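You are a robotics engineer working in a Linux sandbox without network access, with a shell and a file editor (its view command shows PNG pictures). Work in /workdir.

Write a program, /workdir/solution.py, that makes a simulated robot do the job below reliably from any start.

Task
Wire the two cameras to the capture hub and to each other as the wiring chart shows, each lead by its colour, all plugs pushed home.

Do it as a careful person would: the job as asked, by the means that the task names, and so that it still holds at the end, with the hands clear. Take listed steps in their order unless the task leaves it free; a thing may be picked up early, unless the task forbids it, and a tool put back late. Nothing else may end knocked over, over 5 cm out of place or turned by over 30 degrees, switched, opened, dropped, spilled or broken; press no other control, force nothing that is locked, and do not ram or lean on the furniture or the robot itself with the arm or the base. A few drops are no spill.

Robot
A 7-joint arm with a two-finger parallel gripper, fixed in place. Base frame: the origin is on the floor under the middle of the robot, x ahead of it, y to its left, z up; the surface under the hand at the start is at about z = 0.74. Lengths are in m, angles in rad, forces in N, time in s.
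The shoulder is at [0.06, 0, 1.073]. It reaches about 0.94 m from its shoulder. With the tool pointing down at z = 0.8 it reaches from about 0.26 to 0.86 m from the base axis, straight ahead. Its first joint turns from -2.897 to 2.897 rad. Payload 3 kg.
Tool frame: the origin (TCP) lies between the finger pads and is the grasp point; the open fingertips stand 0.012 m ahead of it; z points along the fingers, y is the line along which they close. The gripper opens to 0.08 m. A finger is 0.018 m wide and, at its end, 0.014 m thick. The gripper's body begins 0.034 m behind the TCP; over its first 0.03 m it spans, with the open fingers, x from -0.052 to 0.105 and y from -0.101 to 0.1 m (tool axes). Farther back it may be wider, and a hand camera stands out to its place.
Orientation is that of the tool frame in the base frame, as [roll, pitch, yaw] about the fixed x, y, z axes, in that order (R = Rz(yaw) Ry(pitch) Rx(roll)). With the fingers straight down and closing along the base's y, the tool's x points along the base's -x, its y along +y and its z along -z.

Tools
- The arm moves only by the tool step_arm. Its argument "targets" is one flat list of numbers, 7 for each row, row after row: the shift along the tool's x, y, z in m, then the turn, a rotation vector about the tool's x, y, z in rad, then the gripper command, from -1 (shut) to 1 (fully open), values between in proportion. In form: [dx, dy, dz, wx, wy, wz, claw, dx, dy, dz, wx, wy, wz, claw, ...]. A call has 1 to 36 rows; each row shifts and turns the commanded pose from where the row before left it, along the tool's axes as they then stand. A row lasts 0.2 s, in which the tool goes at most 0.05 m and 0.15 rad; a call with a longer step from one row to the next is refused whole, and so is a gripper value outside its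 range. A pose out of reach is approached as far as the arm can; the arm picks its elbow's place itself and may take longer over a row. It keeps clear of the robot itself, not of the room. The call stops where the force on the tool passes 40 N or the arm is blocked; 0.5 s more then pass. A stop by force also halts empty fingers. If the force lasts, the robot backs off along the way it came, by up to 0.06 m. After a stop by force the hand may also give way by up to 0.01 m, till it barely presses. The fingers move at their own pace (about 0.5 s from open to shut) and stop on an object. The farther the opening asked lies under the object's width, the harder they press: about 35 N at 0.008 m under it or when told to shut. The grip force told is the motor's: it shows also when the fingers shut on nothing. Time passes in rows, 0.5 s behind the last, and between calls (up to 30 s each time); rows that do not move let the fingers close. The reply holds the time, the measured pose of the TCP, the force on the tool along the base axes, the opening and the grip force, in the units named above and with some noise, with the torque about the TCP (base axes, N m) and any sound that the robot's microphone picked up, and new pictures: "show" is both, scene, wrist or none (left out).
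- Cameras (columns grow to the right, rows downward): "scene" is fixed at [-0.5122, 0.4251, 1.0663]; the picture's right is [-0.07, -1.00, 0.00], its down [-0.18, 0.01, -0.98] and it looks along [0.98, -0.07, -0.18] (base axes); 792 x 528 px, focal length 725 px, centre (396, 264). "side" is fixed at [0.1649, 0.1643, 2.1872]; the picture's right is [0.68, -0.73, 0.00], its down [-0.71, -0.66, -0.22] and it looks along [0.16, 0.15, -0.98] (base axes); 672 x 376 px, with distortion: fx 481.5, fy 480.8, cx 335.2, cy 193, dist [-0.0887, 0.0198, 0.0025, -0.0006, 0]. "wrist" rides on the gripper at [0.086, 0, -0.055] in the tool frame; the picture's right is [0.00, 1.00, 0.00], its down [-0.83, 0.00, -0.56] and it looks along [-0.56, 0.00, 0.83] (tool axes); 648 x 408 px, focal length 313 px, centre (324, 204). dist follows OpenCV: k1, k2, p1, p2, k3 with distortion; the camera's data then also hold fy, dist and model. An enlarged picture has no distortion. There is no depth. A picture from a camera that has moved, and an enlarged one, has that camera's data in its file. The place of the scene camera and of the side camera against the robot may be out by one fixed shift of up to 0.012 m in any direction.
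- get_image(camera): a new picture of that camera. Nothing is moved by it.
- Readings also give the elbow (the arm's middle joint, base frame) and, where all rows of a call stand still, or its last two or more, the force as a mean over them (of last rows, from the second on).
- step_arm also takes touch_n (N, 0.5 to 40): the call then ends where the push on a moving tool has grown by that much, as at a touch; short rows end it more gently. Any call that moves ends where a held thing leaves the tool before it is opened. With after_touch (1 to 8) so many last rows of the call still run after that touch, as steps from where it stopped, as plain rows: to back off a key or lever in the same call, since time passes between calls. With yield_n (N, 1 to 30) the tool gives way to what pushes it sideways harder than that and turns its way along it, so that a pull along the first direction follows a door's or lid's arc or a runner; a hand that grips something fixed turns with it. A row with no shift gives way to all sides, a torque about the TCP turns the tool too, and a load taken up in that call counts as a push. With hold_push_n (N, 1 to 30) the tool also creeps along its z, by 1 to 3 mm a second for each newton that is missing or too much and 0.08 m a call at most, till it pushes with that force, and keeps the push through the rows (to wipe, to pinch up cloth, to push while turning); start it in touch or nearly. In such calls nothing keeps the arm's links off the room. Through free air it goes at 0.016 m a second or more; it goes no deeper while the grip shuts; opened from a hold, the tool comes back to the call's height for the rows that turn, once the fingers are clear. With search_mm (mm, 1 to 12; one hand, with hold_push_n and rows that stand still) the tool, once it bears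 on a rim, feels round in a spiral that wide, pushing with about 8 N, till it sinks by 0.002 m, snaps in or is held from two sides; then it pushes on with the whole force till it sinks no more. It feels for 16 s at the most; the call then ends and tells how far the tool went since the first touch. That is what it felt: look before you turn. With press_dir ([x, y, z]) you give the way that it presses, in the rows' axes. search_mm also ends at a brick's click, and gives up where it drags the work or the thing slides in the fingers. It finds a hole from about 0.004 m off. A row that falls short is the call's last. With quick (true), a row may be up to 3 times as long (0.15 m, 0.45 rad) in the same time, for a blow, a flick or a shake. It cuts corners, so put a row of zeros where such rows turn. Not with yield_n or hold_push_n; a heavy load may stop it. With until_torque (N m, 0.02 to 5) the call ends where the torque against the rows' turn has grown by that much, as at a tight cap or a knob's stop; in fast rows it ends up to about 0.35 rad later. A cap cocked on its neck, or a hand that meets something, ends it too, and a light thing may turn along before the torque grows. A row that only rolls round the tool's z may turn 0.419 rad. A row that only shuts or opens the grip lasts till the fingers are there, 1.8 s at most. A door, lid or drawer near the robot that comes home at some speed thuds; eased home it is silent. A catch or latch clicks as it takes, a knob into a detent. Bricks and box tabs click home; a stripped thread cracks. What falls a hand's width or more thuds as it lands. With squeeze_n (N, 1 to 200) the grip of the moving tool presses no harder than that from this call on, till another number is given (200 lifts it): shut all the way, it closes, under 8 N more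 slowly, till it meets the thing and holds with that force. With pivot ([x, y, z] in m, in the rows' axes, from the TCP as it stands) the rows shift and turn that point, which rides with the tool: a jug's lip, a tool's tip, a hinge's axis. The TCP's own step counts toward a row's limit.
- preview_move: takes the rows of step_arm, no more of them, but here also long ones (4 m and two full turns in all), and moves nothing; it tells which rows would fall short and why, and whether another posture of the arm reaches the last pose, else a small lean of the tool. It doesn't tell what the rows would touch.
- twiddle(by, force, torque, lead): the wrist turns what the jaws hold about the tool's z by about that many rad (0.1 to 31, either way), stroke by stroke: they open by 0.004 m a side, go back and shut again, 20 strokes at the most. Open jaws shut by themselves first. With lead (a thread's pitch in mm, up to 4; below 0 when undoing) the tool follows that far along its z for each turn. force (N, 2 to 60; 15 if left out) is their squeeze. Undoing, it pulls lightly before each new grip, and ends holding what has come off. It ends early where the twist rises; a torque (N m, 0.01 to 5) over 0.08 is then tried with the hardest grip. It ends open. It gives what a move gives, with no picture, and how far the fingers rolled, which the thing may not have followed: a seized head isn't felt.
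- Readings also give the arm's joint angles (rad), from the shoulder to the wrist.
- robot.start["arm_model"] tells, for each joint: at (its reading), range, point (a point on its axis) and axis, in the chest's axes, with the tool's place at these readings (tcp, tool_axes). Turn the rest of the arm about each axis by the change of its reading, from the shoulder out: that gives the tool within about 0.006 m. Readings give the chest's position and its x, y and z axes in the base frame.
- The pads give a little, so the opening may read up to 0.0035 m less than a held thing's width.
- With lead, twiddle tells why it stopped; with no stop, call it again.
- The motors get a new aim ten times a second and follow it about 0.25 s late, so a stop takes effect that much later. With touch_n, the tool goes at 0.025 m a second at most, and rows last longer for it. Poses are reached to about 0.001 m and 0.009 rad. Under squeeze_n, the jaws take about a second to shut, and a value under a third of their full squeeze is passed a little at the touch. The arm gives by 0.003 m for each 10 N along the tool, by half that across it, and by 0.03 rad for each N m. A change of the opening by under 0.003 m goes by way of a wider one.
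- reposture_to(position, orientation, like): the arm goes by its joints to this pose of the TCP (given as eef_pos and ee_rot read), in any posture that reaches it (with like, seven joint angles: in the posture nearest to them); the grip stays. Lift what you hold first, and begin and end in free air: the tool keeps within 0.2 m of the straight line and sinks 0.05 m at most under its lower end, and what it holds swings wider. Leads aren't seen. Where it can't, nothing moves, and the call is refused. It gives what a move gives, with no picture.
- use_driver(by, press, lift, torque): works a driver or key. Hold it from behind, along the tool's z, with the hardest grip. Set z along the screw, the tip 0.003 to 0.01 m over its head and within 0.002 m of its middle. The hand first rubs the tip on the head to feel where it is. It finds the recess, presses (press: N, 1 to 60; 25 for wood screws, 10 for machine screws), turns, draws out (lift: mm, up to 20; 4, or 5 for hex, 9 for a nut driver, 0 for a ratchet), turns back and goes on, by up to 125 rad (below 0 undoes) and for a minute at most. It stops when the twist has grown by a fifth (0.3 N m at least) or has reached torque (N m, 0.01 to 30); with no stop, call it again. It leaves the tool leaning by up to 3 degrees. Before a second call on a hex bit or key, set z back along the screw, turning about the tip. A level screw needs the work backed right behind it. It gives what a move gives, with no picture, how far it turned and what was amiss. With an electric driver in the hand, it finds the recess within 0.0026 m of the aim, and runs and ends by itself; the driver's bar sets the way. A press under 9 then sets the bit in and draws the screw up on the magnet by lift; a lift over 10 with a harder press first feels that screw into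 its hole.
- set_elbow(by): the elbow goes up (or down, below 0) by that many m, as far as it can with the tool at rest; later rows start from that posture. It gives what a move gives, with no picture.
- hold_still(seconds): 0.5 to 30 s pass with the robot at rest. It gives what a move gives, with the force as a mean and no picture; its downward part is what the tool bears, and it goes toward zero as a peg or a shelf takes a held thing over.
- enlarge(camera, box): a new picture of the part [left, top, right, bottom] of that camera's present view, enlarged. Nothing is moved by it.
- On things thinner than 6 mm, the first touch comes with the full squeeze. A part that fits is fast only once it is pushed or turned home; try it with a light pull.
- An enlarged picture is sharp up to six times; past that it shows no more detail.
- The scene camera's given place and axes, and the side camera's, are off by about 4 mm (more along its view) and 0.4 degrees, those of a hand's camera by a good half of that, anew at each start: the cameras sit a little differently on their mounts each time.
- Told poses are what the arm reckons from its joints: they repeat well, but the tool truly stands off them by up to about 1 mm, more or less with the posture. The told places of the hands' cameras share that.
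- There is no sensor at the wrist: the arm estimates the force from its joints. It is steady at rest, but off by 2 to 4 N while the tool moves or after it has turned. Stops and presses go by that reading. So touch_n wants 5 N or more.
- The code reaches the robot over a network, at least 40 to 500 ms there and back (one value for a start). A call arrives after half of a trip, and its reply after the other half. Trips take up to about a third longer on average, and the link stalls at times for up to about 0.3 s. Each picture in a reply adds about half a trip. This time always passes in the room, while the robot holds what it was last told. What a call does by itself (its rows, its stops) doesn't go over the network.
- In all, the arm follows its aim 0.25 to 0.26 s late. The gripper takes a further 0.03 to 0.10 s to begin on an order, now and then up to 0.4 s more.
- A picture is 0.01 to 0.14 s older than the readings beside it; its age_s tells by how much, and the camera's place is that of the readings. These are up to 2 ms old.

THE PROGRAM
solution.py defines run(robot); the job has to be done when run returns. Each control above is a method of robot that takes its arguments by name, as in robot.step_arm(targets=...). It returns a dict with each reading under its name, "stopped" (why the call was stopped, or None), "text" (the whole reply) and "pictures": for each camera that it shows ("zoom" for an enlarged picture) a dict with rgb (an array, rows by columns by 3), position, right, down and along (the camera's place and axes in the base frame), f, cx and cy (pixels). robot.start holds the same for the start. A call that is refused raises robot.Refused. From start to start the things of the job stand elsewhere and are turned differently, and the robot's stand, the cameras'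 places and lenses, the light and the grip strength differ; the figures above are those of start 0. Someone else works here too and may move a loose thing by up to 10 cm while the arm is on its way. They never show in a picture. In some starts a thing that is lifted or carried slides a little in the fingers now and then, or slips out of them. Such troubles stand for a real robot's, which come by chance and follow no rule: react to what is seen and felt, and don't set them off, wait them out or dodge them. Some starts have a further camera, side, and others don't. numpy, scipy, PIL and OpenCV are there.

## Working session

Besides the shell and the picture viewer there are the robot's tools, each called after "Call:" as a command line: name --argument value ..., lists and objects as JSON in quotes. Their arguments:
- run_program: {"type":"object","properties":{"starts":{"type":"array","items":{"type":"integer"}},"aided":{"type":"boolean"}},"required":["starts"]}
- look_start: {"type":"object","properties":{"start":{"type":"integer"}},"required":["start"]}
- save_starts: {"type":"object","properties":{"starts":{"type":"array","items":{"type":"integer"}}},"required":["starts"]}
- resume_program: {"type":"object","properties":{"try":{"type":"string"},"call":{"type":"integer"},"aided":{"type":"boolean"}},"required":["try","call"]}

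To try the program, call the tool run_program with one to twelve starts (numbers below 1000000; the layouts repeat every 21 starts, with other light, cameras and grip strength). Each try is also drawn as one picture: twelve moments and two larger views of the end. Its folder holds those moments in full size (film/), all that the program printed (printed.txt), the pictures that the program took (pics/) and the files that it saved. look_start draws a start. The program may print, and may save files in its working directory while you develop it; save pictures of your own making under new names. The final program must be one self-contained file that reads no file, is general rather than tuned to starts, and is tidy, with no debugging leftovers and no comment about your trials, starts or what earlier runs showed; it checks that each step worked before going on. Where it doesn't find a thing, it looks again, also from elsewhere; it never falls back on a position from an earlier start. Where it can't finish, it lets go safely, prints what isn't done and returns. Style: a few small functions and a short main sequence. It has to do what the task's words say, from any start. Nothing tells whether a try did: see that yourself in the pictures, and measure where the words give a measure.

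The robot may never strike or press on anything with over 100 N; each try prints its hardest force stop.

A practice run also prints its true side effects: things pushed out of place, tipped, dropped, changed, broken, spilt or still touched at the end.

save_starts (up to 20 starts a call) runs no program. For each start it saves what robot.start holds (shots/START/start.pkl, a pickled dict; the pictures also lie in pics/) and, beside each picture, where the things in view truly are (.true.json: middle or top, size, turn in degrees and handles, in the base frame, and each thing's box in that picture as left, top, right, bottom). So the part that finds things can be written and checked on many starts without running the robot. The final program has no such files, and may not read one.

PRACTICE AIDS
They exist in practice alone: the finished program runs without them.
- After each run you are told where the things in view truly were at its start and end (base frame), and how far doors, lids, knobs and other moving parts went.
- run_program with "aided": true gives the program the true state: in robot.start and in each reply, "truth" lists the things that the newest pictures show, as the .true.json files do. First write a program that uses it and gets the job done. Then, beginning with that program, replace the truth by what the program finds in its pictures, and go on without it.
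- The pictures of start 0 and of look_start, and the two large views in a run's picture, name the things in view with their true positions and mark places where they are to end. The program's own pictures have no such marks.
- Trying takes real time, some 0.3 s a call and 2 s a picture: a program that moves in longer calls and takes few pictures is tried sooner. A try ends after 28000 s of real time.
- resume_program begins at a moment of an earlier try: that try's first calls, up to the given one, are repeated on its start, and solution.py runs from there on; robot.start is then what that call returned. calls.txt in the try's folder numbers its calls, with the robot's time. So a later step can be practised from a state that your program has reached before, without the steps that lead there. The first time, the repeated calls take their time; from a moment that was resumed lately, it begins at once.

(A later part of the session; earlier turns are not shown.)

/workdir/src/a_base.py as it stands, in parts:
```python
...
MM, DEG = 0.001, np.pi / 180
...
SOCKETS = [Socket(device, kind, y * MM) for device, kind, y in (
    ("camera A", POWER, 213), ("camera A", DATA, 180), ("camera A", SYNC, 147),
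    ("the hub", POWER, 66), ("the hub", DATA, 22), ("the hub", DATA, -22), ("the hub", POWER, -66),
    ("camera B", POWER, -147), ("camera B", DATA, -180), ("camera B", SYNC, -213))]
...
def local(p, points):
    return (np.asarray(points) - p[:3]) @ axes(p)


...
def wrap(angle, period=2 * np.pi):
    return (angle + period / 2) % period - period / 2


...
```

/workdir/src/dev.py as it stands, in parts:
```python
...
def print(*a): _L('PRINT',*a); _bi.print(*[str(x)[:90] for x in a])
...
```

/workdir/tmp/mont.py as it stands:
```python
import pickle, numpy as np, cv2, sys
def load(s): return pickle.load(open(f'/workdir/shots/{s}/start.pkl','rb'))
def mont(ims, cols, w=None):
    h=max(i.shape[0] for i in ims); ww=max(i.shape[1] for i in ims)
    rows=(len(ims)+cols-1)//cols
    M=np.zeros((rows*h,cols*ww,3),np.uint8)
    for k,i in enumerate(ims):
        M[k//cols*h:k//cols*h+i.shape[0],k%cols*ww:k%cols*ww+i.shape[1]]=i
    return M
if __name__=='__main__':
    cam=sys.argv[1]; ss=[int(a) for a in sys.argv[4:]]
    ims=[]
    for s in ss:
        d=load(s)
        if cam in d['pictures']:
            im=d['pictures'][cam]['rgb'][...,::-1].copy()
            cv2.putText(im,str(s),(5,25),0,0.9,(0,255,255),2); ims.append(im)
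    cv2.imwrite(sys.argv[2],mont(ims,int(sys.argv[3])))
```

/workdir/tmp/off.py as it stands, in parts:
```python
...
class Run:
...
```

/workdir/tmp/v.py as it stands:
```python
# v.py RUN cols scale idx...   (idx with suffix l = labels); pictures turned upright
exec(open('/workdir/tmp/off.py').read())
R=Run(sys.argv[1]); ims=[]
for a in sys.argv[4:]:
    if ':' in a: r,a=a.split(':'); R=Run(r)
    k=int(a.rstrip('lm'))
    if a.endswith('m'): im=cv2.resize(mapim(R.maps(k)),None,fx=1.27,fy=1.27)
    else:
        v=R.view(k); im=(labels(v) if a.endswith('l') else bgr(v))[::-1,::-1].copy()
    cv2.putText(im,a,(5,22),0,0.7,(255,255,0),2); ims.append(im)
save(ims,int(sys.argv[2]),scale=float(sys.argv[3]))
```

Call:
run_program --starts '[1,2,4,5]' --aided true

```text
start 1: the program ran to its end; ended at 502 s after 343 calls; force stops 2, the hardest at 40 N; side effects: none; picture: runs/009_start1/film.png
truly, at the start (base frame, m): red lead middle [0.049, 0.715, 0.743]; red plug middle [0.102, 0.803, 0.746], turned -57.0 degrees; red plug middle [0.152, 0.725, 0.746], turned -57.0 degrees; blue lead middle [0.152, 0.601, 0.743]; blue plug middle [0.201, 0.7, 0.746], turned -57.0 degrees; blue plug middle [0.262, 0.608, 0.746], turned -57.0 degrees; yellow lead middle [0.462, 0.381, 0.743]; yellow plug middle [0.411, 0.553, 0.746], turned -34.0 degrees; yellow plug middle [0.641, 0.401, 0.746], turned -33.0 degrees; green lead middle [0.595, 0.303, 0.744]; green plug middle [0.576, 0.411, 0.746], turned -19.0 degrees; green plug middle [0.679, 0.373, 0.746], turned -19.0 degrees; black lead middle [0.614, 0.206, 0.744]; black plug middle [0.676, 0.298, 0.746], turned -57.0 degrees; black plug middle [0.713, 0.2, 0.746], turned -63.0 degrees
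truly, at the end (base frame, m): red lead middle [0.307, 0.618, 0.772]; red plug middle [0.315, 0.731, 0.79], turned -47.0 degrees; red plug middle [0.42, 0.626, 0.79], turned -45.0 degrees; blue lead middle [0.331, 0.588, 0.77]; blue plug middle [0.339, 0.707, 0.79], turned -45.0 degrees; blue plug middle [0.448, 0.594, 0.788], turned -47.0 degrees; yellow lead middle [0.423, 0.49, 0.772]; yellow plug middle [0.364, 0.685, 0.79], turned -45.0 degrees; yellow plug middle [0.619, 0.431, 0.79], turned -45.0 degrees; green lead middle [0.475, 0.447, 0.769]; green plug middle [0.482, 0.564, 0.79], turned -45.0 degrees; green plug middle [0.593, 0.453, 0.79], turned -47.0 degrees; black lead middle [0.478, 0.442, 0.77]; black plug middle [0.513, 0.533, 0.79], turned -45.0 degrees; black plug middle [0.57, 0.476, 0.79], turned -45.0 degrees; wiring chart middle [0.715, 0.7, 0.873], turned -40.0 degrees
Trying again: the hand was stopped (stopped in row 4: the force on the tool passed its lim
All ten plugs are home.
{'shift': 5, 'push_True': 10}

start 2: the program ran to its end; ended at 697 s after 373 calls; force stops 0; side effects: none; picture: runs/009_start2/film.png
truly, at the start (base frame, m): red lead middle [-0.023, 0.637, 0.741]; red plug middle [0.021, 0.73, 0.746], turned -51.0 degrees; red plug middle [0.078, 0.658, 0.746], turned -51.0 degrees; blue lead middle [0.229, 0.593, 0.743]; blue plug middle [0.252, 0.701, 0.746], turned -42.0 degrees; blue plug middle [0.334, 0.627, 0.746], turned -42.0 degrees; yellow lead middle [0.323, 0.409, 0.743]; yellow plug middle [0.273, 0.582, 0.746], turned -34.0 degrees; yellow plug middle [0.501, 0.427, 0.746], turned -34.0 degrees; green lead middle [0.387, 0.272, 0.743]; green plug middle [0.401, 0.38,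 0.746], turned -37.0 degrees; green plug middle [0.488, 0.313, 0.746], turned -37.0 degrees; black lead middle [0.68, 0.25, 0.743]; black plug middle [0.663, 0.351, 0.746], turned -17.0 degrees; black plug middle [0.751, 0.325, 0.746], turned -17.0 degrees
truly, at the end (base frame, m): red lead middle [0.27, 0.582, 0.776]; red plug middle [0.281, 0.695, 0.79], turned -45.0 degrees; red plug middle [0.383, 0.592, 0.79], turned -49.0 degrees; blue lead middle [0.298, 0.556, 0.764]; blue plug middle [0.303, 0.671, 0.789], turned -46.0 degrees; blue plug middle [0.415, 0.56, 0.79], turned -46.0 degrees; yellow lead middle [0.391, 0.456, 0.766]; yellow plug middle [0.329, 0.65, 0.79], turned -45.0 degrees; yellow plug middle [0.583, 0.395, 0.79], turned -45.0 degrees; green lead middle [0.442, 0.407, 0.769]; green plug middle [0.446, 0.528, 0.79], turned -45.0 degrees; green plug middle [0.557, 0.415, 0.789], turned -44.0 degrees; black lead middle [0.442, 0.405, 0.776]; black plug middle [0.478, 0.498, 0.79], turned -45.0 degrees; black plug middle [0.535, 0.44, 0.79], turned -45.0 degrees; wiring chart middle [0.635, 0.693, 0.873], turned -47.0 degrees
All ten plugs are home.
{'shift': 5, 'push_True': 11}

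start 4: the program ran to its end; ended at 593 s after 344 calls; force stops 0; side effects: none; picture: runs/009_start4/film.png
truly, at the start (base frame, m): red lead middle [0.054, 0.588, 0.742]; red plug middle [0.076, 0.689, 0.746], turned -39.0 degrees; red plug middle [0.148, 0.631, 0.746], turned -39.0 degrees; blue lead middle [0.163, 0.643, 0.743]; blue plug middle [0.21, 0.743, 0.746], turned -55.0 degrees; blue plug middle [0.273, 0.653, 0.746], turned -55.0 degrees; yellow lead middle [0.282, 0.386, 0.742]; yellow plug middle [0.251, 0.564, 0.746], turned -40.0 degrees; yellow plug middle [0.462, 0.385, 0.746], turned -40.0 degrees; green lead middle [0.468, 0.251, 0.743]; green plug middle [0.507, 0.354, 0.746], turned -51.0 degrees; green plug middle [0.577, 0.268, 0.746], turned -51.0 degrees; black lead middle [0.655, 0.293, 0.743]; black plug middle [0.728, 0.365, 0.746], turned -72.0 degrees; black plug middle [0.757, 0.278, 0.746], turned -72.0 degrees
truly, at the end (base frame, m): red lead middle [0.27, 0.582, 0.775]; red plug middle [0.281, 0.695, 0.79], turned -45.0 degrees; red plug middle [0.384, 0.592, 0.79], turned -48.0 degrees; blue lead middle [0.293, 0.56, 0.767]; blue plug middle [0.303, 0.672, 0.79], turned -47.0 degrees; blue plug middle [0.414, 0.56, 0.79], turned -48.0 degrees; yellow lead middle [0.394, 0.458, 0.76]; yellow plug middle [0.329, 0.65, 0.79], turned -45.0 degrees; yellow plug middle [0.583, 0.395, 0.79], turned -45.0 degrees; green lead middle [0.44, 0.41, 0.773]; green plug middle [0.446, 0.529, 0.79], turned -45.0 degrees; green plug middle [0.559, 0.416, 0.79], turned -43.0 degrees; black lead middle [0.441, 0.406, 0.775]; black plug middle [0.478, 0.498, 0.79], turned -45.0 degrees; black plug middle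 [0.535, 0.44, 0.79], turned -45.0 degrees; wiring chart middle [0.661, 0.685, 0.873], turned -53.0 degrees
All ten plugs are home.
{'shift': 5, 'push_True': 10}

start 5: the program ran to its end; ended at 962 s after 637 calls; force stops 0; side effects: none; picture: runs/009_start5/film.png
truly, at the start (base frame, m): red lead middle [0.111, 0.62, 0.743]; red plug middle [0.127, 0.722, 0.746], turned -35.0 degrees; red plug middle [0.202, 0.669, 0.746], turned -35.0 degrees; blue lead middle [0.212, 0.68, 0.743]; blue plug middle [0.232, 0.788, 0.746], turned -41.0 degrees; blue plug middle [0.315, 0.716, 0.746], turned -40.0 degrees; yellow lead middle [0.316, 0.445, 0.743]; yellow plug middle [0.315, 0.624, 0.746], turned -50.0 degrees; yellow plug middle [0.493, 0.414, 0.746], turned -50.0 degrees; green lead middle [0.522, 0.231, 0.743]; green plug middle [0.508, 0.339, 0.746], turned -23.0 degrees; green plug middle [0.61, 0.297, 0.746], turned -22.0 degrees; black lead middle [0.655, 0.256, 0.743]; black plug middle [0.724, 0.335, 0.746], turned -71.0 degrees; black plug middle [0.754, 0.248, 0.746], turned -71.0 degrees
truly, at the end (base frame, m): red lead middle [0.311, 0.612, 0.773]; red plug middle [0.315, 0.728, 0.79], turned -42.0 degrees; red plug middle [0.42, 0.626, 0.79], turned -45.0 degrees; blue lead middle [0.332, 0.59, 0.764]; blue plug middle [0.337, 0.705, 0.788], turned -45.0 degrees; blue plug middle [0.451, 0.595, 0.79], turned -45.0 degrees; yellow lead middle [0.429, 0.49, 0.767]; yellow plug middle [0.364, 0.685, 0.79], turned -45.0 degrees; yellow plug middle [0.619, 0.43, 0.79], turned -44.0 degrees; green lead middle [0.475, 0.445, 0.773]; green plug middle [0.482, 0.564, 0.79], turned -45.0 degrees; green plug middle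 [0.594, 0.452, 0.79], turned -44.0 degrees; black lead middle [0.482, 0.437, 0.777]; black plug middle [0.513, 0.533, 0.791], turned -45.0 degrees; black plug middle [0.57, 0.476, 0.791], turned -45.0 degrees; wiring chart middle [0.66, 0.742, 0.873], turned -47.0 degrees
Trying again: the blue plug is not where it was seen.
Trying again: the blue plug is not where it was seen.
Trying again: the blue plug is not where it was seen.
Trying again: the blue plug is not where it was seen.
Trying again: the blue plug is not where it was seen.
Trying again: the blue plug is not where it was seen.
Trying again: the blue plug is not where it was seen.
Trying again: the blue plug is not where it was seen.
Trying again: the blue plug is not where it was seen.
Trying again: the blue plug is not where it was seen.
Trying again: the blue plug is not where it was seen.
Trying again: the blue plug is not where it was seen.
Trying again: the blue plug is not where it was seen.
Trying again: the blue plug is not where it was seen.
Trying again: the blue plug is not where it was seen.
Trying again: the blue plug is not where it was seen.
Trying again: the blue plug is not where it was seen.
Trying again: the blue plug is not where it was seen.
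Trying again: the blue plug is not where it was seen.
Trying again: the blue plug is not where it was seen.
Trying again: the blue plug is not where it was seen.
Not wired: a data socket of camera A.
{'shift': 3, 'push_True': 12, 'push_False': 1}
```

```bash
cd /workdir && grep -v "find_plugs" runs/009_start1/log.txt | cut -c1-230 | sed 's/the tool went since the first touch/went/; s/stopped in row 2: it sank and bears again, or is held from two sides; the commanded pose is now the measured one/SANK/'
```

```text
   2.0 c2 v1 match_rig [476.6 595.4 0.0 45.0 -0.0 0.0] 0.90 (0.6s)
   4.9 c4 v2 calibrate_camera [ 1.5 -1.6 -3.4] q 0.67 white [0.98 1.01 1.01] (0.4s)
  11.2 c10 v5 locate_sockets [477.1 590.9 740.0 45.0 -0.0 0.0] q 0.89 (0.3s)
  13.5 c12 v6 chart_marks red blue yellow red blue green black black green yellow (0.1s)
  20.3 c18 v9 next_job >>> green [-8.0 -296.0 6.0 24.0 0.0 0.0] -> 8 SHIFT (1.7s)
  27.5 c24 v12 measure_plug [-10.6 -296.1 8.1 25.2 2.0 -3.6] q 0.90 ERR [0.3 0.5 2.1 -0.8] tilt 90 (0.1s)
  27.5 c24 v12 trace_cable 21 [-128.9 -340.3 5.0 -30.6 0.0 0.0] (0.1s)
  27.5 c24 v12 freest of 256: [-46.7 -313.1 12.0 30.0 -0.0 0.0] open 17 cost 0.3 crowd 0.0 (0.3s)
  27.5 c24 v12 resting_place [-137.6 -313.7 14.0 20.0 -0.0 0.0] (0.3s)
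  33.6 c27 v12    step [-47.2 -313.2 12.4 29.8 0.3 0.0] w 2.3 F [-0.1 -1.3  0.3] ['stopped in row 2: the force on the tool passed its limit at 40 N (the readings are from after the stop); the c']
  33.6 c27 v12 take off [-0.5 -0.1 0.4 -0.2 0.3 0.0] w 2.3 (0.0s)
  47.4 c37 v15 next_job >>> green [-58.0 -198.0 6.0 12.0 0.0 0.0] -> 5  (1.8s)
  55.7 c43 v18 measure_plug [-59.8 -197.0 8.3 17.0 1.2 -0.5] q 0.86 ERR [0.6 0.7 2.3 0.0] tilt 90 (0.1s)
  55.7 c43 v18 freest of 10: [-62.6 -197.9 15.3 17.0 -0.0 0.0] open 28 cost 0.4 crowd 0.0 (0.1s)
  61.6 c46 v18 take off [-0.1 -1.1 0.1 0.2 0.1 -0.0] w 17.2 (0.0s)
  64.8 c49 v19 measure_grip [3.1 0.3 -7.2 -0.1 -3.8 -0.0] was [3.5 0.0 -7.1 -0.0 1.1 0.0] q 0.85 ERR [-0.1 -0.0 1.7 -0.4] tilt 94 (0.1s)
  71.6 c52 v19    step [-17.1 -22.4 59.4 0.0 5.5 0.1] w 17.2 F [-2.4  1.1  0.3] ['went: [0.0046, 0.0053, 0.0008]', 'heard: snap', 'stopped in row 2: it sank and bears again, or is held from two sides
  71.6 c52 v19 push_home True off [0.5 -0.2 2.0 -0.1 1.7 0.1] (0.0s)
  81.5 c60 v22 next_job >>> green [-130.0 -258.0 6.0 -60.0 0.0 0.0] -> 8  (1.9s)
  90.0 c66 v25 measure_plug [-132.7 -258.8 8.4 -63.4 1.9 -3.8] q 0.93 ERR [0.1 0.3 2.4 0.6] tilt 89 (0.1s)
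  90.0 c66 v25 freest of 10: [-134.0 -256.1 15.5 -63.4 -0.0 0.0] open 28 cost 0.4 crowd 0.4 (0.1s)
  97.0 c69 v25 take off [0.6 -0.2 0.5 0.1 -0.2 0.1] w 17.2 (0.0s)
 100.5 c72 v26 measure_grip [2.9 0.2 -8.2 0.3 0.3 0.0] was [2.5 -0.0 -7.6 -0.0 2.2 -0.0] q 0.84 ERR [-0.0 0.2 2.3 0.1] tilt 90 (0.1s)
 107.5 c75 v26    step [-17.8 -180.4 60.4 -0.1 1.7 0.2] w 17.2 F [-4.7  1.  -0.2] ['went: [0.0048, 0.005, 0.0009]', 'heard: snap', 'stopped in row 2: it sank and bears again, or is held from two side
 107.5 c75 v26 push_home True off [0.2 -0.2 2.2 0.2 2.0 0.2] (0.0s)
 116.8 c83 v29 next_job >>> black [-104.0 -368.0 6.0 -12.0 0.0 0.0] -> 6  (1.3s)
 126.5 c89 v32 measure_plug [-102.8 -368.0 8.1 -10.6 0.6 2.0] q 0.92 ERR [0.0 1.1 2.1 0.4] tilt 90 (0.1s)
 126.5 c89 v32 freest of 10: [-105.7 -367.4 15.1 -10.6 -0.0 0.0] open 23 cost 0.4 crowd 0.0 (0.1s)
 132.3 c92 v32 take off [-0.1 0.1 0.0 -0.2 0.1 0.1] w 12.1 (0.0s)
 135.6 c95 v33 measure_grip [3.7 0.1 -7.1 -0.0 -0.4 -0.0] was [3.1 -0.0 -7.0 0.0 0.5 -0.0] q 0.84 ERR [-0.4 0.4 2.1 0.0] tilt 90 (0.1s)
 142.7 c98 v33    step [-18.2 -66.4 59.3 0.0 1.9 0.0] w 12.1 F [-2.7 -1.1 -0.2] ['went: [0.0045, 0.0046, 0.0005]', 'heard: snap', 'stopped in row 2: it sank and bears again, or is held from two sides
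 142.7 c98 v33 push_home True off [0.4 -0.3 2.2 -0.0 1.5 0.0] (0.0s)
 152.4 c106 v36 next_job >>> black [-192.0 -240.0 6.0 -84.0 0.0 0.0] -> 7  (1.4s)
 160.5 c112 v39 measure_plug [-193.6 -239.8 7.6 -86.6 0.7 3.0] q 0.85 ERR [0.2 1.0 1.6 0.4] tilt 90 (0.1s)
 160.5 c112 v39 freest of 10: [-193.8 -236.8 14.6 -86.6 -0.0 0.0] open 23 cost 0.4 crowd 0.9 (0.1s)
 168.4 c115 v39 take off [-0.5 -0.2 -0.7 -0.1 -0.1 -0.4] w 12.1 (0.0s)
 172.6 c118 v40 measure_grip [4.1 0.2 -6.3 -0.4 -0.8 -0.0] was [2.8 0.0 -6.3 0.0 0.9 0.0] q 0.86 ERR [0.2 0.2 1.6 0.4] tilt 90 (0.1s)
 179.8 c121 v40    step [-18.4 -147.4 58.0 0.4 1.7 -0.0] w 12.1 F [-2.5  0.1 -0.8] ['went: [0.0058, 0.0057, 0.0015]', 'heard: snap', 'stopped in row 2: it sank and bears again, or is held from two si
 179.8 c121 v40 push_home True off [0.6 -0.2 1.6 -0.0 0.9 -0.0] (0.0s)
 189.4 c129 v43 next_job >>> red [-134.0 326.0 6.0 -12.0 0.0 0.0] -> 3  (1.2s)
 196.2 c135 v46 measure_plug [-134.9 325.6 8.1 -12.1 1.3 2.0] q 0.90 ERR [-0.3 1.0 2.1 -0.1] tilt 90 (0.1s)
 196.2 c135 v46 freest of 10: [-137.8 326.2 15.2 -12.1 -0.0 0.0] open 23 cost 0.4 crowd 0.0 (0.1s)
 201.9 c138 v46 take off [1.1 -0.5 0.8 -0.1 -0.2 0.1] w 12.1 (0.0s)
 205.9 c141 v47 measure_grip [2.2 0.4 -8.0 -0.2 -0.4 -0.0] was [1.8 0.0 -7.9 0.0 1.5 -0.0] q 0.84 ERR [0.1 1.0 2.1 -0.3] tilt 90 (0.1s)
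 214.1 c144 v47    step [-16.9 65.8 60.1 0.1 1.7 -0.7] w 12.1 F [-2.5 -0.4 -0.5] ['went: [0.0059, 0.0059, 0.0018]', 'heard: snap', 'stopped in row 2: it sank and bears again, or is held from two side
 214.1 c144 v47 push_home True off [0.2 0.2 2.1 -0.1 1.3 -0.7] (0.0s)
 223.5 c152 v50 next_job >>> red [-170.0 292.0 6.0 84.0 0.0 0.0] -> 0  (0.9s)
 231.7 c158 v53 measure_plug [-172.6 290.7 9.5 88.1 6.3 -3.9] q 0.84 ERR [-0.0 0.1 2.5 0.1] tilt 85 (0.1s)
 231.7 c158 v53 freest of 8: [-172.7 287.7 16.9 88.1 -0.0 0.0] open 23 cost 0.4 crowd 1.1 (0.0s)
 239.4 c161 v53 take off [0.1 0.1 0.3 0.1 -0.1 -0.0] w 12.1 (0.0s)
 244.0 c164 v54 measure_grip [2.8 0.1 -8.0 0.3 3.6 0.0] was [2.9 0.0 -7.7 -0.0 6.4 0.0] q 0.83 ERR [-0.1 0.9 2.0 -0.5] tilt 86 (0.1s)
 251.3 c167 v54    step [-18.6 212.7 59.9 -0.3 -2.4 -0.2] w 12.1 F [-2.6 -0.5  1.1] ['went: [0.0059, 0.0058, 0.0017]', 'heard: snap', 'stopped in row 2: it sank and bears again, or is held from two s
 251.3 c167 v54 push_home True off [-0.3 -0.2 2.1 0.1 1.2 -0.2] (0.0s)
 260.5 c175 v57 next_job >>> blue [-140.0 164.0 6.0 -12.0 0.0 0.0] -> 4  (0.6s)
 268.0 c181 v60 measure_plug [-140.1 164.5 8.2 -10.8 1.2 -0.8] q 0.84 ERR [-0.5 0.4 2.2 0.2] tilt 90 (0.1s)
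 268.0 c181 v60 is_covered COVERED (0.2s)
 268.0 c181 v60 trace_cable 20 [-261.6 189.4 2.0 -37.3 0.0 0.0] (0.0s)
 268.0 c181 v60 freest of 215: [-179.4 172.1 12.0 -15.0 -0.0 0.0] open 17 cost 0.3 crowd 0.0 (0.2s)
 268.0 c181 v60 resting_place [-215.0 120.0 14.0 0.0 -0.0 0.0] (0.3s)
 274.3 c184 v60 take off [0.3 0.1 0.5 -0.2 -0.0 -0.0] w 2.3 (0.0s)
 288.4 c194 v63 next_job >>> blue [-172.0 116.0 6.0 -12.0 0.0 0.0] -> 4  (0.8s)
 296.3 c200 v66 measure_plug [-173.5 116.5 8.3 -12.7 0.7 0.7] q 0.90 ERR [0.0 0.5 2.3 0.3] tilt 90 (0.1s)
 296.3 c200 v66 freest of 10: [-176.4 117.2 15.3 -12.7 -0.0 0.0] open 28 cost 0.4 crowd 0.0 (0.1s)
 302.3 c203 v66 take off [0.4 -0.0 -0.0 0.2 0.2 -0.2] w 17.2 (0.0s)
 304.8 c206 v67 measure_grip [1.6 0.4 -7.6 -0.1 -0.6 -0.0] was [2.7 -0.0 -7.0 -0.0 0.5 0.0] q 0.88 ERR [0.1 0.3 1.6 -0.3] tilt 90 (0.1s)
 311.7 c209 v67    step [-17.0 21.9 59.6 0.0 2.5 -0.4] w 17.2 F [-0.9 -1.2 -1. ] ['went: [0.0045, 0.005, 0.0007]', 'heard: snap', 'stopped in row 2: it sank and bears again, or is held from two sides
 311.7 c209 v67 push_home True off [-0.5 0.3 2.0 -0.1 1.9 -0.4] (0.0s)
 321.6 c217 v70 next_job >>> blue [-132.0 230.0 6.0 60.0 0.0 0.0] -> 1  (0.6s)
 329.6 c223 v73 measure_plug [-133.7 231.1 8.1 63.9 0.4 2.4] q 0.96 ERR [-0.2 0.7 2.1 -0.1] tilt 90 (0.1s)
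 329.6 c223 v73 freest of 9: [-135.4 227.5 16.0 63.9 -6.0 0.0] open 28 cost 0.9 crowd 0.3 (0.1s)
 336.7 c226 v73 take off [0.3 -0.5 0.3 0.1 0.0 -0.1] w 17.2 (0.0s)
 340.4 c229 v74 measure_grip [3.4 0.3 -8.5 -0.4 4.2 -0.0] was [3.4 0.0 -8.6 -0.0 6.4 0.0] q 0.84 ERR [0.5 1.0 2.1 -0.3] tilt 85 (0.1s)
 346.9 c232 v74    step [-19.0 179.9 60.2 0.6 -2.5 -0.3] w 17.2 F [-2.1  0.7 -0.4] ['went: [0.0058, 0.0058, 0.0016]', 'heard: snap', 'stopped in row 2: it sank and bears again, or is held from two si
 346.9 c232 v74 push_home True off [0.0 0.2 2.0 0.2 1.6 -0.3] (0.0s)
 356.2 c240 v77 next_job >>> yellow [-22.0 -246.0 6.0 0.0 0.0 0.0] -> 9 SHIFT (0.4s)
 362.3 c246 v80 measure_plug [-22.8 -247.6 8.2 -4.3 1.0 0.5] q 0.90 ERR [-0.2 0.3 2.2 -0.3] tilt 90 (0.0s)
 362.3 c246 v80 trace_cable 19 [-142.0 -237.9 2.0 -13.6 0.0 0.0] (0.1s)
 362.3 c246 v80 freest of 148: [-72.6 -243.8 12.0 0.0 -0.0 0.0] open 17 cost 0.5 crowd 0.0 (0.2s)
 362.3 c246 v80 resting_place [-150.0 -280.0 14.0 0.0 -0.0 0.0] (0.2s)
 368.5 c249 v80 take off [0.2 0.4 0.5 0.0 0.0 0.3] w 2.3 (0.0s)
 381.9 c259 v83 next_job >>> yellow [-72.0 22.0 6.0 0.0 0.0 0.0] -> 2  (0.3s)
 387.7 c265 v86 measure_plug [-75.3 21.4 8.2 2.4 0.8 2.1] q 0.83 ERR [0.3 0.1 2.2 0.4] tilt 90 (0.0s)
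 387.7 c265 v86 is_covered COVERED (0.1s)
 387.7 c265 v86 trace_cable 18 [-189.1 9.0 2.0 21.8 0.0 0.0] (0.0s)
 387.7 c265 v86 freest of 181: [-115.2 19.7 12.0 0.0 -0.0 0.0] open 16 cost 0.3 crowd 0.1 (0.3s)
 387.7 c265 v86 resting_place [-190.0 -20.0 14.0 0.0 -0.0 0.0] (0.4s)
 394.2 c268 v86 take off [1.3 0.6 3.7 0.2 -0.2 -0.1] w 2.3 (0.0s)
 395.4 c269 v86    step [-150.0 16.7 13.2 -0.0 -0.6 -0.2] w 2.3 F [0.1 1.3 1.3] ['stopped in row 4: the force on the tool passed its limit at 40 N (the readings are from after the stop); the c']
 395.4 c269 v86 PRINT Trying again: the hand was stopped (stopped in row 4: the force on the tool passed its limit at 40 N (the readings are from after the stop); the commanded pose is now the measured one).
 405.4 c277 v89 next_job >>> yellow [-112.0 16.0 6.0 0.0 0.0 0.0] -> 2  (0.3s)
 412.1 c283 v92 measure_plug [-110.3 17.5 8.2 2.4 1.0 2.3] q 0.92 ERR [-0.7 0.5 2.2 0.4] tilt 90 (0.1s)
 412.1 c283 v92 freest of 10: [-113.3 17.4 15.2 2.4 -0.0 0.0] open 23 cost 0.4 crowd 1.4 (0.1s)
 417.7 c286 v92 take off [0.6 -0.3 1.3 0.1 -0.1 0.1] w 12.1 (0.0s)
 420.2 c289 v93 measure_grip [2.8 -0.0 -8.7 0.1 -3.6 -0.0] was [2.4 0.0 -8.3 -0.0 1.1 -0.0] q 0.93 ERR [0.1 0.4 1.6 0.5] tilt 93 (0.1s)
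 427.6 c292 v93    step [-17.2 147.2 60.9 -0.4 4.6 -0.2] w 12.1 F [-3.   0.1  0.5] ['went: [0.009, 0.0089, 0.0014]', 'heard: snap', 'stopped in row 2: it sank and bears again, or is held from two sid
 427.6 c292 v93 push_home True off [0.1 0.2 2.1 -0.3 0.9 -0.2] (0.0s)
 437.1 c300 v96 next_job >>> yellow [-106.0 -254.0 6.0 -60.0 0.0 0.0] -> 9  (0.3s)
 442.8 c306 v99 measure_plug [-106.8 -253.6 7.9 -56.8 1.7 6.4] q 0.92 ERR [0.3 0.5 1.9 1.2] tilt 90 (0.1s)
 442.8 c306 v99 freest of 0: none [] (0.0s)
 442.8 c306 v99 trace_cable 19 [-174.0 -154.6 2.0 -55.4 0.0 0.0] (0.0s)
 442.8 c306 v99 freest of 249: [-127.5 -219.5 12.0 -45.0 -0.0 0.0] open 23 cost 0.6 crowd 0.0 (0.3s)
 442.8 c306 v99 resting_place [-204.7 -193.3 14.0 -47.9 -0.0 0.0] (0.2s)
 450.0 c309 v99 take off [0.1 -0.1 0.3 -0.2 0.0 -0.0] w 2.3 (0.0s)
 463.9 c319 v102 next_job >>> yellow [-178.0 -222.0 6.0 -60.0 0.0 0.0] -> 9  (0.3s)
 471.0 c325 v105 measure_plug [-176.8 -222.2 8.1 -54.4 1.4 5.4] q 0.95 ERR [-0.2 0.9 2.1 0.6] tilt 90 (0.1s)
 471.0 c325 v105 freest of 10: [-178.5 -219.8 15.2 -54.4 -0.0 0.0] open 23 cost 0.4 crowd 0.3 (0.1s)
 477.8 c328 v105 take off [0.1 0.5 0.3 -0.2 -0.2 0.0] w 12.1 (0.0s)
 481.2 c331 v106 measure_grip [3.8 0.3 -7.2 0.1 -1.1 -0.0] was [3.3 -0.0 -7.4 0.0 1.6 -0.0] q 0.84 ERR [0.3 0.6 2.0 -0.5] tilt 91 (0.1s)
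 491.8 c334 v106    step [-18.6 -212.9 59.6 -0.2 1.9 -0.2] w 12.1 F [-2.1  0.8 -0.6] ['went: [0.0097, 0.0094, 0.0027]', 'heard: snap', 'stopped in row 2: it sank and bears again, or is held from two 
 491.8 c334 v106 push_home True off [-0.0 0.4 2.3 -0.1 0.7 -0.2] (0.0s)
 500.9 c342 v109 fit red [1.5 1.4 0.3 -0.3 -0.0 -0.0] q 0.94 (0.0s)
 500.9 c342 v109 fit red [1.3 1.3 0.2 -0.8 0.1 -0.0] q 0.93 (0.0s)
 500.9 c342 v109 fit blue [-2.4 1.2 0.1 -0.6 -0.1 -0.0] q 0.77 (0.0s)
 500.9 c342 v109 fit blue [1.4 0.3 0.1 0.0 -0.2 -0.0] q 0.94 (0.0s)
 500.9 c342 v109 fit yellow [2.5 -0.6 0.1 0.1 -0.1 0.1] q 0.95 (0.0s)
 500.9 c342 v109 fit yellow [1.8 -0.6 0.1 0.2 -0.1 0.1] q 0.95 (0.0s)
 500.9 c342 v109 fit green [1.8 0.8 0.1 -0.6 -0.1 0.0] q 0.94 (0.0s)
 500.9 c342 v109 fit green [1.8 -0.4 0.1 -0.0 -0.2 0.1] q 0.94 (0.0s)
 500.9 c342 v109 fit black [2.0 -1.3 0.2 0.3 0.1 -0.0] q 0.78 (0.0s)
 500.9 c342 v109 fit black [1.6 0.6 0.1 -0.0 -0.1 -0.0] q 0.79 (0.0s)
 500.9 c342 v109 check_seats [0, 1, 2, 3, 4, 5, 6, 7, 8, 9] (0.3s)
 502.2 c343 v109 PRINT All ten plugs are home.
```

```bash
cd /workdir && cat > tmp/lg.sh <<'EOF'
#!/bin/bash
# lg.sh RUN [regex]
d=$(ls -d /workdir/runs/*$1 | tail -1)
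sed 's/the tool went since the first touch/went/; s/stopped in row 2: it sank and bears again[^]]*/SANK/; s/ ([0-9.]*s)$//; s/\.0\b//g; s/(the readings are from.*//; s/ 6 \([-0-9]*\) 0 0\]/ \1]/' $d/log.txt | grep -E "${2:-.}" | cut -c1-200
EOF
chmod +x tmp/lg.sh
for s in 2 4; do echo == $s; tmp/lg.sh 009_start$s 'calib|locate|>>>|PRINT|COVER|none|pop| fit |False|check|limit'; done; echo == 5;  tmp/lg.sh 009_start5 'calib|locate|>>>|PRINT|COVER|none|pop| fit |False|check|limit' | head -75
```

```text
== 2
   6.9 c4 v2 calibrate_camera [-0.6 -0.7 -0.1] q 0.75 white [1.13 0.99 0.88]
  15.4 c10 v5 locate_sockets [441.5 555.3 740 44.9 -0 0] q 0.90
  28.2 c18 v9 next_job >>> blue [-28 238 0] -> 1 SHIFT
  64.7 c37 v15 next_job >>> blue [-26 128 0] -> 4 
 109 c60 v22 next_job >>> blue [-72 210 24] -> 1 
 153.1 c83 v29 next_job >>> red [-184 332 0] -> 3 
 197.6 c106 v36 next_job >>> red [-216 220 96] -> 0 
 243.7 c129 v43 next_job >>> green [-152 -94 12] -> 5 
 289 c152 v50 next_job >>> green [-134 -196 -48] -> 8 
 331.9 c175 v57 next_job >>> yellow [-50 -132 12] -> 9 
 341.4 c181 v60 freest of 0: none []
 360.7 c189 v60    step [-165.8 -291.1 290.8 0.4 3.1 0.2] w 79.9 F [-1.8  2.7 -2.5] ['heard: pop']
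 367 c194 v63 next_job >>> yellow [-102 -98 12] -> 9 
 376.5 c200 v66 freest of 10: none [np.float64(7), np.float64(7.2), np.float64(7.2), np.float64(7.3), np.float64(7.3), np.float64(7.1), np.float64(7.4), np.float64(7.1), np.float64(7.2), np.float64(6.
 401.3 c213 v69 fit red [0.5 0.1 -0 -0.2 0.2 -0] q 0.94
 401.3 c213 v69 fit red [0.1 0.2 -0 -0.3 0.3 0] q 0.94
 401.3 c213 v69 fit blue [0.1 -0.8 -0 0.8 0 -0.1] q 0.95
 401.3 c213 v69 fit blue [-0 0.1 0 -0.2 0.1 -0] q 0.95
 401.3 c213 v69 fit green [0.6 -0 0 -0 -0 -0] q 0.00
 401.3 c213 v69 fit green [-0.5 1.8 -0 -0.3 0.1 -0.1] q 0.38
 401.3 c213 v69 check_seats [0, 1, 3, 4, 8]
 410.3 c219 v72 next_job >>> yellow [-128 -140 0] -> 9 
 452.1 c242 v79 next_job >>> green [-154 -70 60] -> 5 
 495.7 c265 v86 next_job >>> yellow [-100 136 36] -> 2 
 537.1 c288 v93 next_job >>> black [58 -380 24] -> 7 SHIFT
 571.8 c307 v99 next_job >>> black [-46 -304 -24] -> 6 
 582.8 c313 v102 freest of 0: none []
 608.6 c326 v105 next_job >>> black [-100 -240 -24] -> 6 
 650.6 c349 v112 next_job >>> black [-172 -196 -72] -> 7 
 695 c372 v119 fit red [0.9 0.1 -0 0.1 0.1 -0] q 0.95
 695 c372 v119 fit red [0.5 1.8 0.3 -0.9 0.5 -0] q 0.59
 695 c372 v119 fit blue [-0.5 0.6 0 -0.4 -0.2 0] q 0.94
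 695 c372 v119 fit blue [0.8 0.6 0.1 -0.3 0 -0] q 0.95
 695 c372 v119 fit yellow [0.7 -0.2 -0 0.3 0.1 0] q 0.95
 695 c372 v119 fit yellow [0.9 -0 -0 -0.1 0 -0] q 0.94
 695 c372 v119 fit green [1.2 -0 -0 0.3 0.1 0] q 0.94
 695 c372 v119 fit green [-1.8 -0.7 -0 0.5 -0.1 -0] q 0.94
 695 c372 v119 fit black [1.4 -0.3 0 0.3 0.2 -0] q 0.78
 695 c372 v119 fit black [1.2 0 -0 -0.1 0 0] q 0.82
 695 c372 v119 check_seats [0, 1, 2, 3, 4, 5, 6, 7, 8, 9]
 697.1 c373 v119 PRINT All ten plugs are home.
== 4
   6.1 c4 v2 calibrate_camera [ 1.3 -0.6  2.9] q 0.72 white [1.04 1.01 0.95]
  13.5 c10 v5 locate_sockets [442.6 556.3 740 45 -0 0] q 0.84
  24.9 c18 v9 next_job >>> blue [-30 298 -12] -> 1 SHIFT
  59 c37 v15 next_job >>> blue [-52 190 -12] -> 4 
 100.5 c60 v22 next_job >>> blue [-96 252 48] -> 1 
 143.2 c83 v29 next_job >>> red [-92 152 -12] -> 3 
 152.8 c89 v32 freest of 8: none [np.float64(6.5), np.float64(9), np.float64(6.9), np.float64(9.3), np.float64(7.7), np.float64(10.4), np.float64(8), np.float64(11)]
 176.9 c102 v35 next_job >>> red [-128 202 0] -> 3 
 215.8 c125 v42 next_job >>> red [-182 214 72] -> 0 
 258 c148 v49 next_job >>> yellow [-104 -134 0] -> 9 
 295 c171 v56 next_job >>> yellow [-114 138 24] -> 2 
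 332.6 c194 v63 next_job >>> green [-96 -190 -12] -> 5 
 340.6 c200 v66 is_covered COVERED
 364.6 c213 v69 next_job >>> green [-124 -238 0] -> 5 
 403.5 c236 v76 next_job >>> green [-160 -182 -60] -> 8 
 444.3 c259 v83 next_job >>> black [32 -420 -24] -> 7 SHIFT
 477.9 c278 v89 next_job >>> black [-84 -302 -36] -> 6 
 486.6 c284 v92 freest of 0: none []
 510.2 c297 v95 next_job >>> black [-126 -318 -24] -> 6 
 550.3 c320 v102 next_job >>> black [-184 -198 -72] -> 7 
 590.6 c343 v109 fit red [1 1.6 0.3 -1 0.4 -0] q 0.69
 590.6 c343 v109 fit red [1 0 0 -0.1 -0.1 -0] q 0.94
 590.6 c343 v109 fit blue [0.3 0.6 0 -0.7 -0.1 0.1] q 0.94
 590.6 c343 v109 fit blue [0.9 1.1 0.1 -0.9 0.1 0] q 0.78
 590.6 c343 v109 fit yellow [0.7 -0.8 0.1 0.3 -0 0] q 0.94
 590.6 c343 v109 fit yellow [0.1 -0.8 0.1 0.1 -0.1 -0] q 0.95
 590.6 c343 v109 fit green [0.6 -1.4 0 0.8 -0.1 -0] q 0.94
 590.6 c343 v109 fit green [1.1 -0.3 0.1 -0 -0.2 0] q 0.93
 590.6 c343 v109 fit black [0.7 -0.3 0 0 -0.1 -0] q 0.85
 590.6 c343 v109 fit black [1.4 -1 0.1 0.2 0 -0] q 0.79
 590.6 c343 v109 check_seats [0, 1, 2, 3, 4, 5, 6, 7, 8, 9]
 592.5 c344 v109 PRINT All ten plugs are home.
== 5
   5.2 c4 v2 calibrate_camera [ 0.5 -1.2 -0.3] q 0.77 white [0.95 1.01 1.04]
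  11.8 c10 v5 locate_sockets [477.5 590.5 740 45 -0 0] q 0.93
  22.2 c18 v9 next_job >>> blue [-30 312 0] -> 1 SHIFT
  50.9 c37 v15 next_job >>> blue [-24 204 0] -> 4 
  89.3 c60 v22 next_job >>> blue [-126 234 36] -> 1 
 127.5 c83 v29 next_job >>> red [-100 146 -12] -> 3 
 164 c106 v36 next_job >>> red [-184 202 72] -> 0 
 204.9 c129 v43 next_job >>> yellow [-112 -136 0] -> 9 
 243.7 c152 v50 next_job >>> yellow [-74 124 24] -> 2 
 250.5 c158 v53 freest of 0: none []
 260.4 c162 v53    step [-216.3 139.4 25.7 5.6 0.1 0.6] w 3.2 F [1.5 0.8 0.9] ['heard: pop, pop']
 271.3 c171 v56 fit red [-1.7 0.1 0 0 0 0] q 0.03
 271.3 c171 v56 fit red [-2.1 -1.6 -0.2 0.9 -0.1 0] q 0.54
 271.3 c171 v56 fit blue [-0 -0.1 -0 0 0 -0] q 0.00
 271.3 c171 v56 fit blue [1 -0.1 0 -0.2 0 0] q 0.26
 271.3 c171 v56 fit yellow [0.2 0.4 -0 -0.2 -0 -0] q 0.94
 271.3 c171 v56 check_seats [0, 1, 9]
 278.7 c177 v59 next_job >>> red [-200 80 -84] -> 3 
 317.7 c200 v66 next_job >>> blue [-206 46 -72] -> 4 
 357 c223 v73 next_job >>> yellow [-178 154 48] -> 2 
 398.7 c239 v77 push_home False off [-27.3 -0.2 21.4 -0.1 -0.9 -0.2]
 418.4 c252 v81 next_job >>> green [-154 -198 24] -> 5 
 452.7 c275 v88 next_job >>> green [-160 -186 -60] -> 8 
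 489.5 c298 v95 next_job >>> black [-44 -438 -24] -> 7 SHIFT
 519.6 c317 v101 next_job >>> black [-14 -354 -48] -> 6 
 558.5 c340 v108 next_job >>> black [-166 -212 -72] -> 7 
 595 c363 v115 fit red [0 0.1 -0 -0.1 0.1 0] q 0.95
 595 c363 v115 fit red [-1.7 -1.4 -0.1 0.9 -0.2 0] q 0.58
 595 c363 v115 fit blue [0 0.2 0 -0.1 -0 -0] q 0.94
 595 c363 v115 fit blue [-3.5 0.5 -0 -0.3 -0.2 0] q 0.94
 595 c363 v115 fit yellow [1.2 -0 0 0 0 0] q 0.95
 595 c363 v115 fit yellow [-0 -0.3 0 0.4 0.1 -0] q 0.95
 595 c363 v115 fit green [0.4 -0.1 -0 0.1 0.1 -0] q 0.94
 595 c363 v115 fit green [0.2 -0.4 -0 0.3 -0 -0] q 0.94
 595 c363 v115 fit black [1.2 -0.5 0.1 0.4 0.2 -0] q 0.75
 595 c363 v115 fit black [0.6 0.2 -0 -0.1 0.1 0] q 0.76
 595 c363 v115 check_seats [0, 2, 3, 4, 5, 6, 7, 8, 9]
 602.9 c369 v118 next_job >>> blue [6 172 0] -> 1 
 610.7 c375 v121 PRINT Trying again: the blue plug is not where it was seen.
 619.9 c382 v124 next_job >>> blue [6 170 0] -> 1 
 627.6 c388 v127 PRINT Trying again: the blue plug is not where it was seen.
 637.3 c395 v130 next_job >>> blue [6 170 0] -> 1 
 646.5 c401 v133 PRINT Trying again: the blue plug is not where it was seen.
 656.1 c408 v136 next_job >>> blue [6 170 0] -> 1 
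 664 c414 v139 PRINT Trying again: the blue plug is not where it was seen.
 672.7 c421 v142 next_job >>> blue [6 208 0] -> 1 
 680.8 c427 v145 PRINT Trying again: the blue plug is not where it was seen.
 689.6 c434 v148 next_job >>> blue [4 172 0] -> 1 
 697.6 c440 v151 PRINT Trying again: the blue plug is not where it was seen.
 706.4 c447 v154 next_job >>> blue [6 170 0] -> 1 
 714.2 c453 v157 PRINT Trying again: the blue plug is not where it was seen.
 722.9 c460 v160 next_job >>> blue [6 170 0] -> 1 
 730.7 c466 v163 PRINT Trying again: the blue plug is not where it was seen.
 739.5 c473 v166 next_job >>> blue [6 170 0] -> 1 
 747.3 c479 v169 PRINT Trying again: the blue plug is not where it was seen.
 755.9 c486 v172 next_job >>> blue [6 170 0] -> 1 
 763.8 c492 v175 PRINT Trying again: the blue plug is not where it was seen.
 772.7 c499 v178 next_job >>> blue [6 170 0] -> 1 
 780.6 c505 v181 PRINT Trying again: the blue plug is not where it was seen.
 790 c512 v184 next_job >>> blue [6 172 0] -> 1 
 799.9 c518 v187 PRINT Trying again: the blue plug is not where it was seen.
 810.1 c525 v190 next_job >>> blue [6 172 0] -> 1 
 819.2 c531 v193 PRINT Trying again: the blue plug is not where it was seen.
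 827.7 c538 v196 next_job >>> blue [6 208 0] -> 1 
 837.8 c544 v199 PRINT Trying again: the blue plug is not where it was seen.
 846.7 c551 v202 next_job >>> blue [6 170 0] -> 1 
 855.9 c557 v205 PRINT Trying again: the blue plug is not where it was seen.
 864.6 c564 v208 next_job >>> blue [6 170 0] -> 1 
 872.3 c570 v211 PRINT Trying again: the blue plug is not where it was seen.
 881.2 c577 v214 next_job >>> blue [4 170 0] -> 1 
 890.4 c583 v217 PRINT Trying again: the blue plug is not where it was seen.
 899.5 c590 v220 next_job >>> blue [6 208 0] -> 1 
 908.5 c596 v223 PRINT Trying again: the blue plug is not where it was seen.
 917.7 c603 v226 next_job >>> blue [6 170 0] -> 1 
 925.6 c609 v229 PRINT Trying again: the blue plug is not where it was seen.
```

```bash
cd /workdir && cat > tmp/seat.py <<'EOF'
exec(open('/workdir/tmp/off.py').read())
COL='red blue yellow red blue green black black green yellow'.split()
for name in sys.argv[1:]:
    R=Run(name); last={}; print('==',name); fr=R.meta[-1]['frame']
    for k,m in enumerate(R.meta):
        for t in m['truth'] or []:
            c=local(fr,t['centre'])
            for i,s in enumerate(SOCKETS):
                d=c-[-15*MM+(s.kind.tip-10*MM)/2,s.y,50*MM]
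                if t['name'].startswith(COL[i]) and np.abs(d).max()<12*MM:
                    v=np.r_[d/MM,wrap(np.radians(t['yaw']+90)-fr[3],np.pi)/DEG,t['tilt']-90]
                    if i not in last or np.abs(v-last[i]).max()>0.9:
                        print('  v%d'%k,i,COL[i],np.round(v,1),'' if i in last else 'NEW'); last[i]=v
EOF
python tmp/seat.py 009_start1 009_start2 009_start4 009_start5
```

```text
== 009_start1
  v19 5 green [-0.1 -0.5  0.   0.   0. ] NEW
  v26 8 green [-0.1 -0.9  0.   0.   0. ] NEW
  v33 6 black [-0.1 -0.3  0.   0.  -1. ] NEW
  v40 7 black [-0.1  0.1  0.   0.   0. ] NEW
  v47 3 red [-0.1 -0.8  0.   0.   0. ] NEW
  v54 0 red [-0.1 -0.7  0.   0.   0. ] NEW
  v67 4 blue [-0.1 -0.6  0.   0.  -1. ] NEW
  v73 4 blue [-0.1 -0.6  0.   0.   0. ] 
  v74 0 red [-0.1  0.7  0.  -2.   0. ] 
  v74 1 blue [-0.1 -0.3  0.   0.   0. ] NEW
  v80 8 green [-0.1 -0.9  0.   0.   1. ] 
  v86 4 blue [-2.2  0.1 -2.  -2.   5. ] 
  v92 4 blue [-2.2  0.1 -2.  -2.   6. ] 
  v93 1 blue [-0.1 -0.3  0.  -1.   0. ] 
  v93 4 blue [-2.2  0.1 -2.  -2.   5. ] 
  v93 2 yellow [-0.5 -0.5  0.   0.  -1. ] NEW
  v99 1 blue [-0.1 -0.3  0.   0.   0. ] 
  v99 2 yellow [-0.5 -0.5  0.   0.   0. ] 
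  v106 9 yellow [ 0.2 -0.4  0.   0.  -1. ] NEW
  v106 8 green [-0.1  0.5  0.  -2.   0. ] 
== 009_start2
  v19 4 blue [ 0.1  0.   0.   0.1 -1. ] NEW
  v26 1 blue [-0.1 -1.   0.   0.1 -1. ] NEW
  v33 3 red [-0.  -0.1  0.   0.1 -1. ] NEW
  v40 0 red [-0.2 -0.1  0.   0.1 -1. ] NEW
  v40 1 blue [-0.1 -1.   0.   2.1  0. ] 
  v47 5 green [ 0.1  0.2  1.   0.1 -2. ] NEW
  v54 5 green [-0.6 -0.5  0.   0.1 -1. ] 
  v54 8 green [ 0.3 -0.2  0.   0.1 -1. ] NEW
  v60 8 green [-1.8  1.9  1.  -6.9 -4. ] 
  v66 8 green [-1.8  1.9  1.  -5.9 -3. ] 
  v76 9 yellow [-0.  -0.5  0.   0.1 -1. ] NEW
  v76 8 green [-1.8  1.9  1.  -6.9 -2. ] 
  v82 9 yellow [-0.  -0.5  0.   0.1  0. ] 
  v82 8 green [-1.8  1.9  1.  -5.9 -2. ] 
  v83 5 green [ 0.1  0.2  1.   0.1 -2. ] 
  v89 3 red [-0.   1.3  0.  -4.9 -1. ] 
  v89 1 blue [-0.1 -1.  -1.   1.1  3. ] 
  v89 4 blue [ 0.1  0.   0.  -0.9  0. ] 
  v90 3 red [-0.   1.3  0.  -3.9 -1. ] 
  v90 1 blue [-0.8 -0.3 -1.  -0.9  2. ] 
  v90 2 yellow [ 0.2 -0.5  0.   0.1 -1. ] NEW
  v90 8 green [-1.8  1.9  1.  -5.9 -1. ] 
  v108 2 yellow [ 0.2 -0.5  0.   0.1  0. ] 
  v108 8 green [-1.8  1.9  0.  -5.9 -1. ] 
  v109 5 green [ 0.1  0.2  1.   0.1 -1. ] 
  v109 8 green [-1.8  1.9  0.  -5.9  0. ] 
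  v109 6 black [ 0.9 -0.4  0.   0.1 -1. ] NEW
  v115 5 green [ 0.1  0.2  0.   0.1 -1. ] 
  v116 8 green [-1.8 -0.9 -1.   1.1  2. ] 
  v116 7 black [ 0.3 -0.7  0.   0.1 -1. ] NEW
== 009_start4
  v19 4 blue [-1.4  0.2  0.  -0.  -1. ] NEW
  v26 1 blue [-0.6 -0.1  0.  -0.   0. ] NEW
  v32 4 blue [-1.4  0.2  0.  -1.   0. ] 
  v39 3 red [-1.3  0.   0.  -0.   0. ] NEW
  v46 0 red [-0.5 -0.6  0.  -0.   0. ] NEW
  v46 1 blue [-1.3 -0.8  0.   1.   0. ] 
  v53 9 yellow [-1.9 -0.3  0.  -0.   0. ] NEW
  v59 3 red [-1.3  1.4  0.  -3.   0. ] 
  v59 1 blue [-1.3 -0.8  0.   2.   0. ] 
  v59 4 blue [-2.1  0.9  0.  -3.   0. ] 
  v60 1 blue [-1.3  0.6  0.  -2.   0. ] 
  v60 2 yellow [-1.  -0.4  0.  -0.  -1. ] NEW
  v73 5 green [-1.4  0.3  0.  -0.   0. ] NEW
  v80 2 yellow [-1.  -0.4  0.  -0.   0. ] 
  v80 9 yellow [-1.9 -0.3  0.   1.   0. ] 
  v80 8 green [-1.5 -0.   0.  -0.   0. ] NEW
  v92 9 yellow [-1.9 -0.3  0.  -0.   1. ] 
  v99 6 black [-0.7 -0.2  0.  -0.  -1. ] NEW
  v106 8 green [-1.5 -1.5  0.   2.   0. ] 
  v106 7 black [-1.5 -0.5  0.  -0.   0. ] NEW
== 009_start5
  v19 4 blue [-0.  -0.1  0.  -0.  -1. ] NEW
  v26 1 blue [ 0.1  0.3  0.  -0.   0. ] NEW
  v26 4 blue [-0.  -0.1  0.  -0.   0. ] 
  v32 1 blue [ 0.1  0.3 -1.  -0.   3. ] 
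  v33 3 red [-0.  -0.2  0.  -0.   0. ] NEW
  v40 0 red [ 0.1 -0.2  1.  -0.  -2. ] NEW
  v40 1 blue [-0.6 -0.4 -1.   2.   2. ] 
  v46 4 blue [-0.  -0.1  0.  -1.   0. ] 
  v47 9 yellow [ 0.1  0.2  0.  -1.   0. ] NEW
  v53 0 red [-2.  -0.9  0.   3.   1. ] 
  v53 1 blue [-4.9 -3.2 -2.  10.   4. ] 
  v53 9 yellow [ 0.1  0.2  0.  -0.   0. ] 
  v69 1 blue [-5.6 -3.9 -2.  12.   4. ] 
  v70 1 blue [-4.9 -4.6 -2.  14.   4. ] 
  v70 4 blue [-0.  -0.1  0.  -0.  -1. ] 
  v77 1 blue [-2.8 -2.5 -1.   7.   2. ] 
  v77 4 blue [-0.  -0.1  0.  -0.   0. ] 
  v78 1 blue [-3.5  1.  -2.  -1.   4. ] 
  v78 2 yellow [-0.3  0.1  0.  -0.   0. ] NEW
  v85 5 green [-0.1  0.1  0.  -0.  -1. ] NEW
  v92 1 blue [-2.8  0.3 -2.  -0.   4. ] 
  v92 9 yellow [-0.6 -0.5  0.   1.   0. ] 
  v92 5 green [-0.1  0.1  0.  -0.   0. ] 
  v92 8 green [-0.2 -0.3  0.  -0.   0. ] NEW
  v105 6 black [-0.1  0.2  1.  -0.  -2. ] NEW
  v112 8 green [-0.2 -0.3  0.   1.   0. ] 
  v112 7 black [-0.2  0.6  1.  -0.  -1. ] NEW
```

```bash
cd /workdir && python tmp/v.py 009_start1 3 1 75 81 84 009_start2:55 56 60 009_start5:48 51 54
```

```text
(no output)
```

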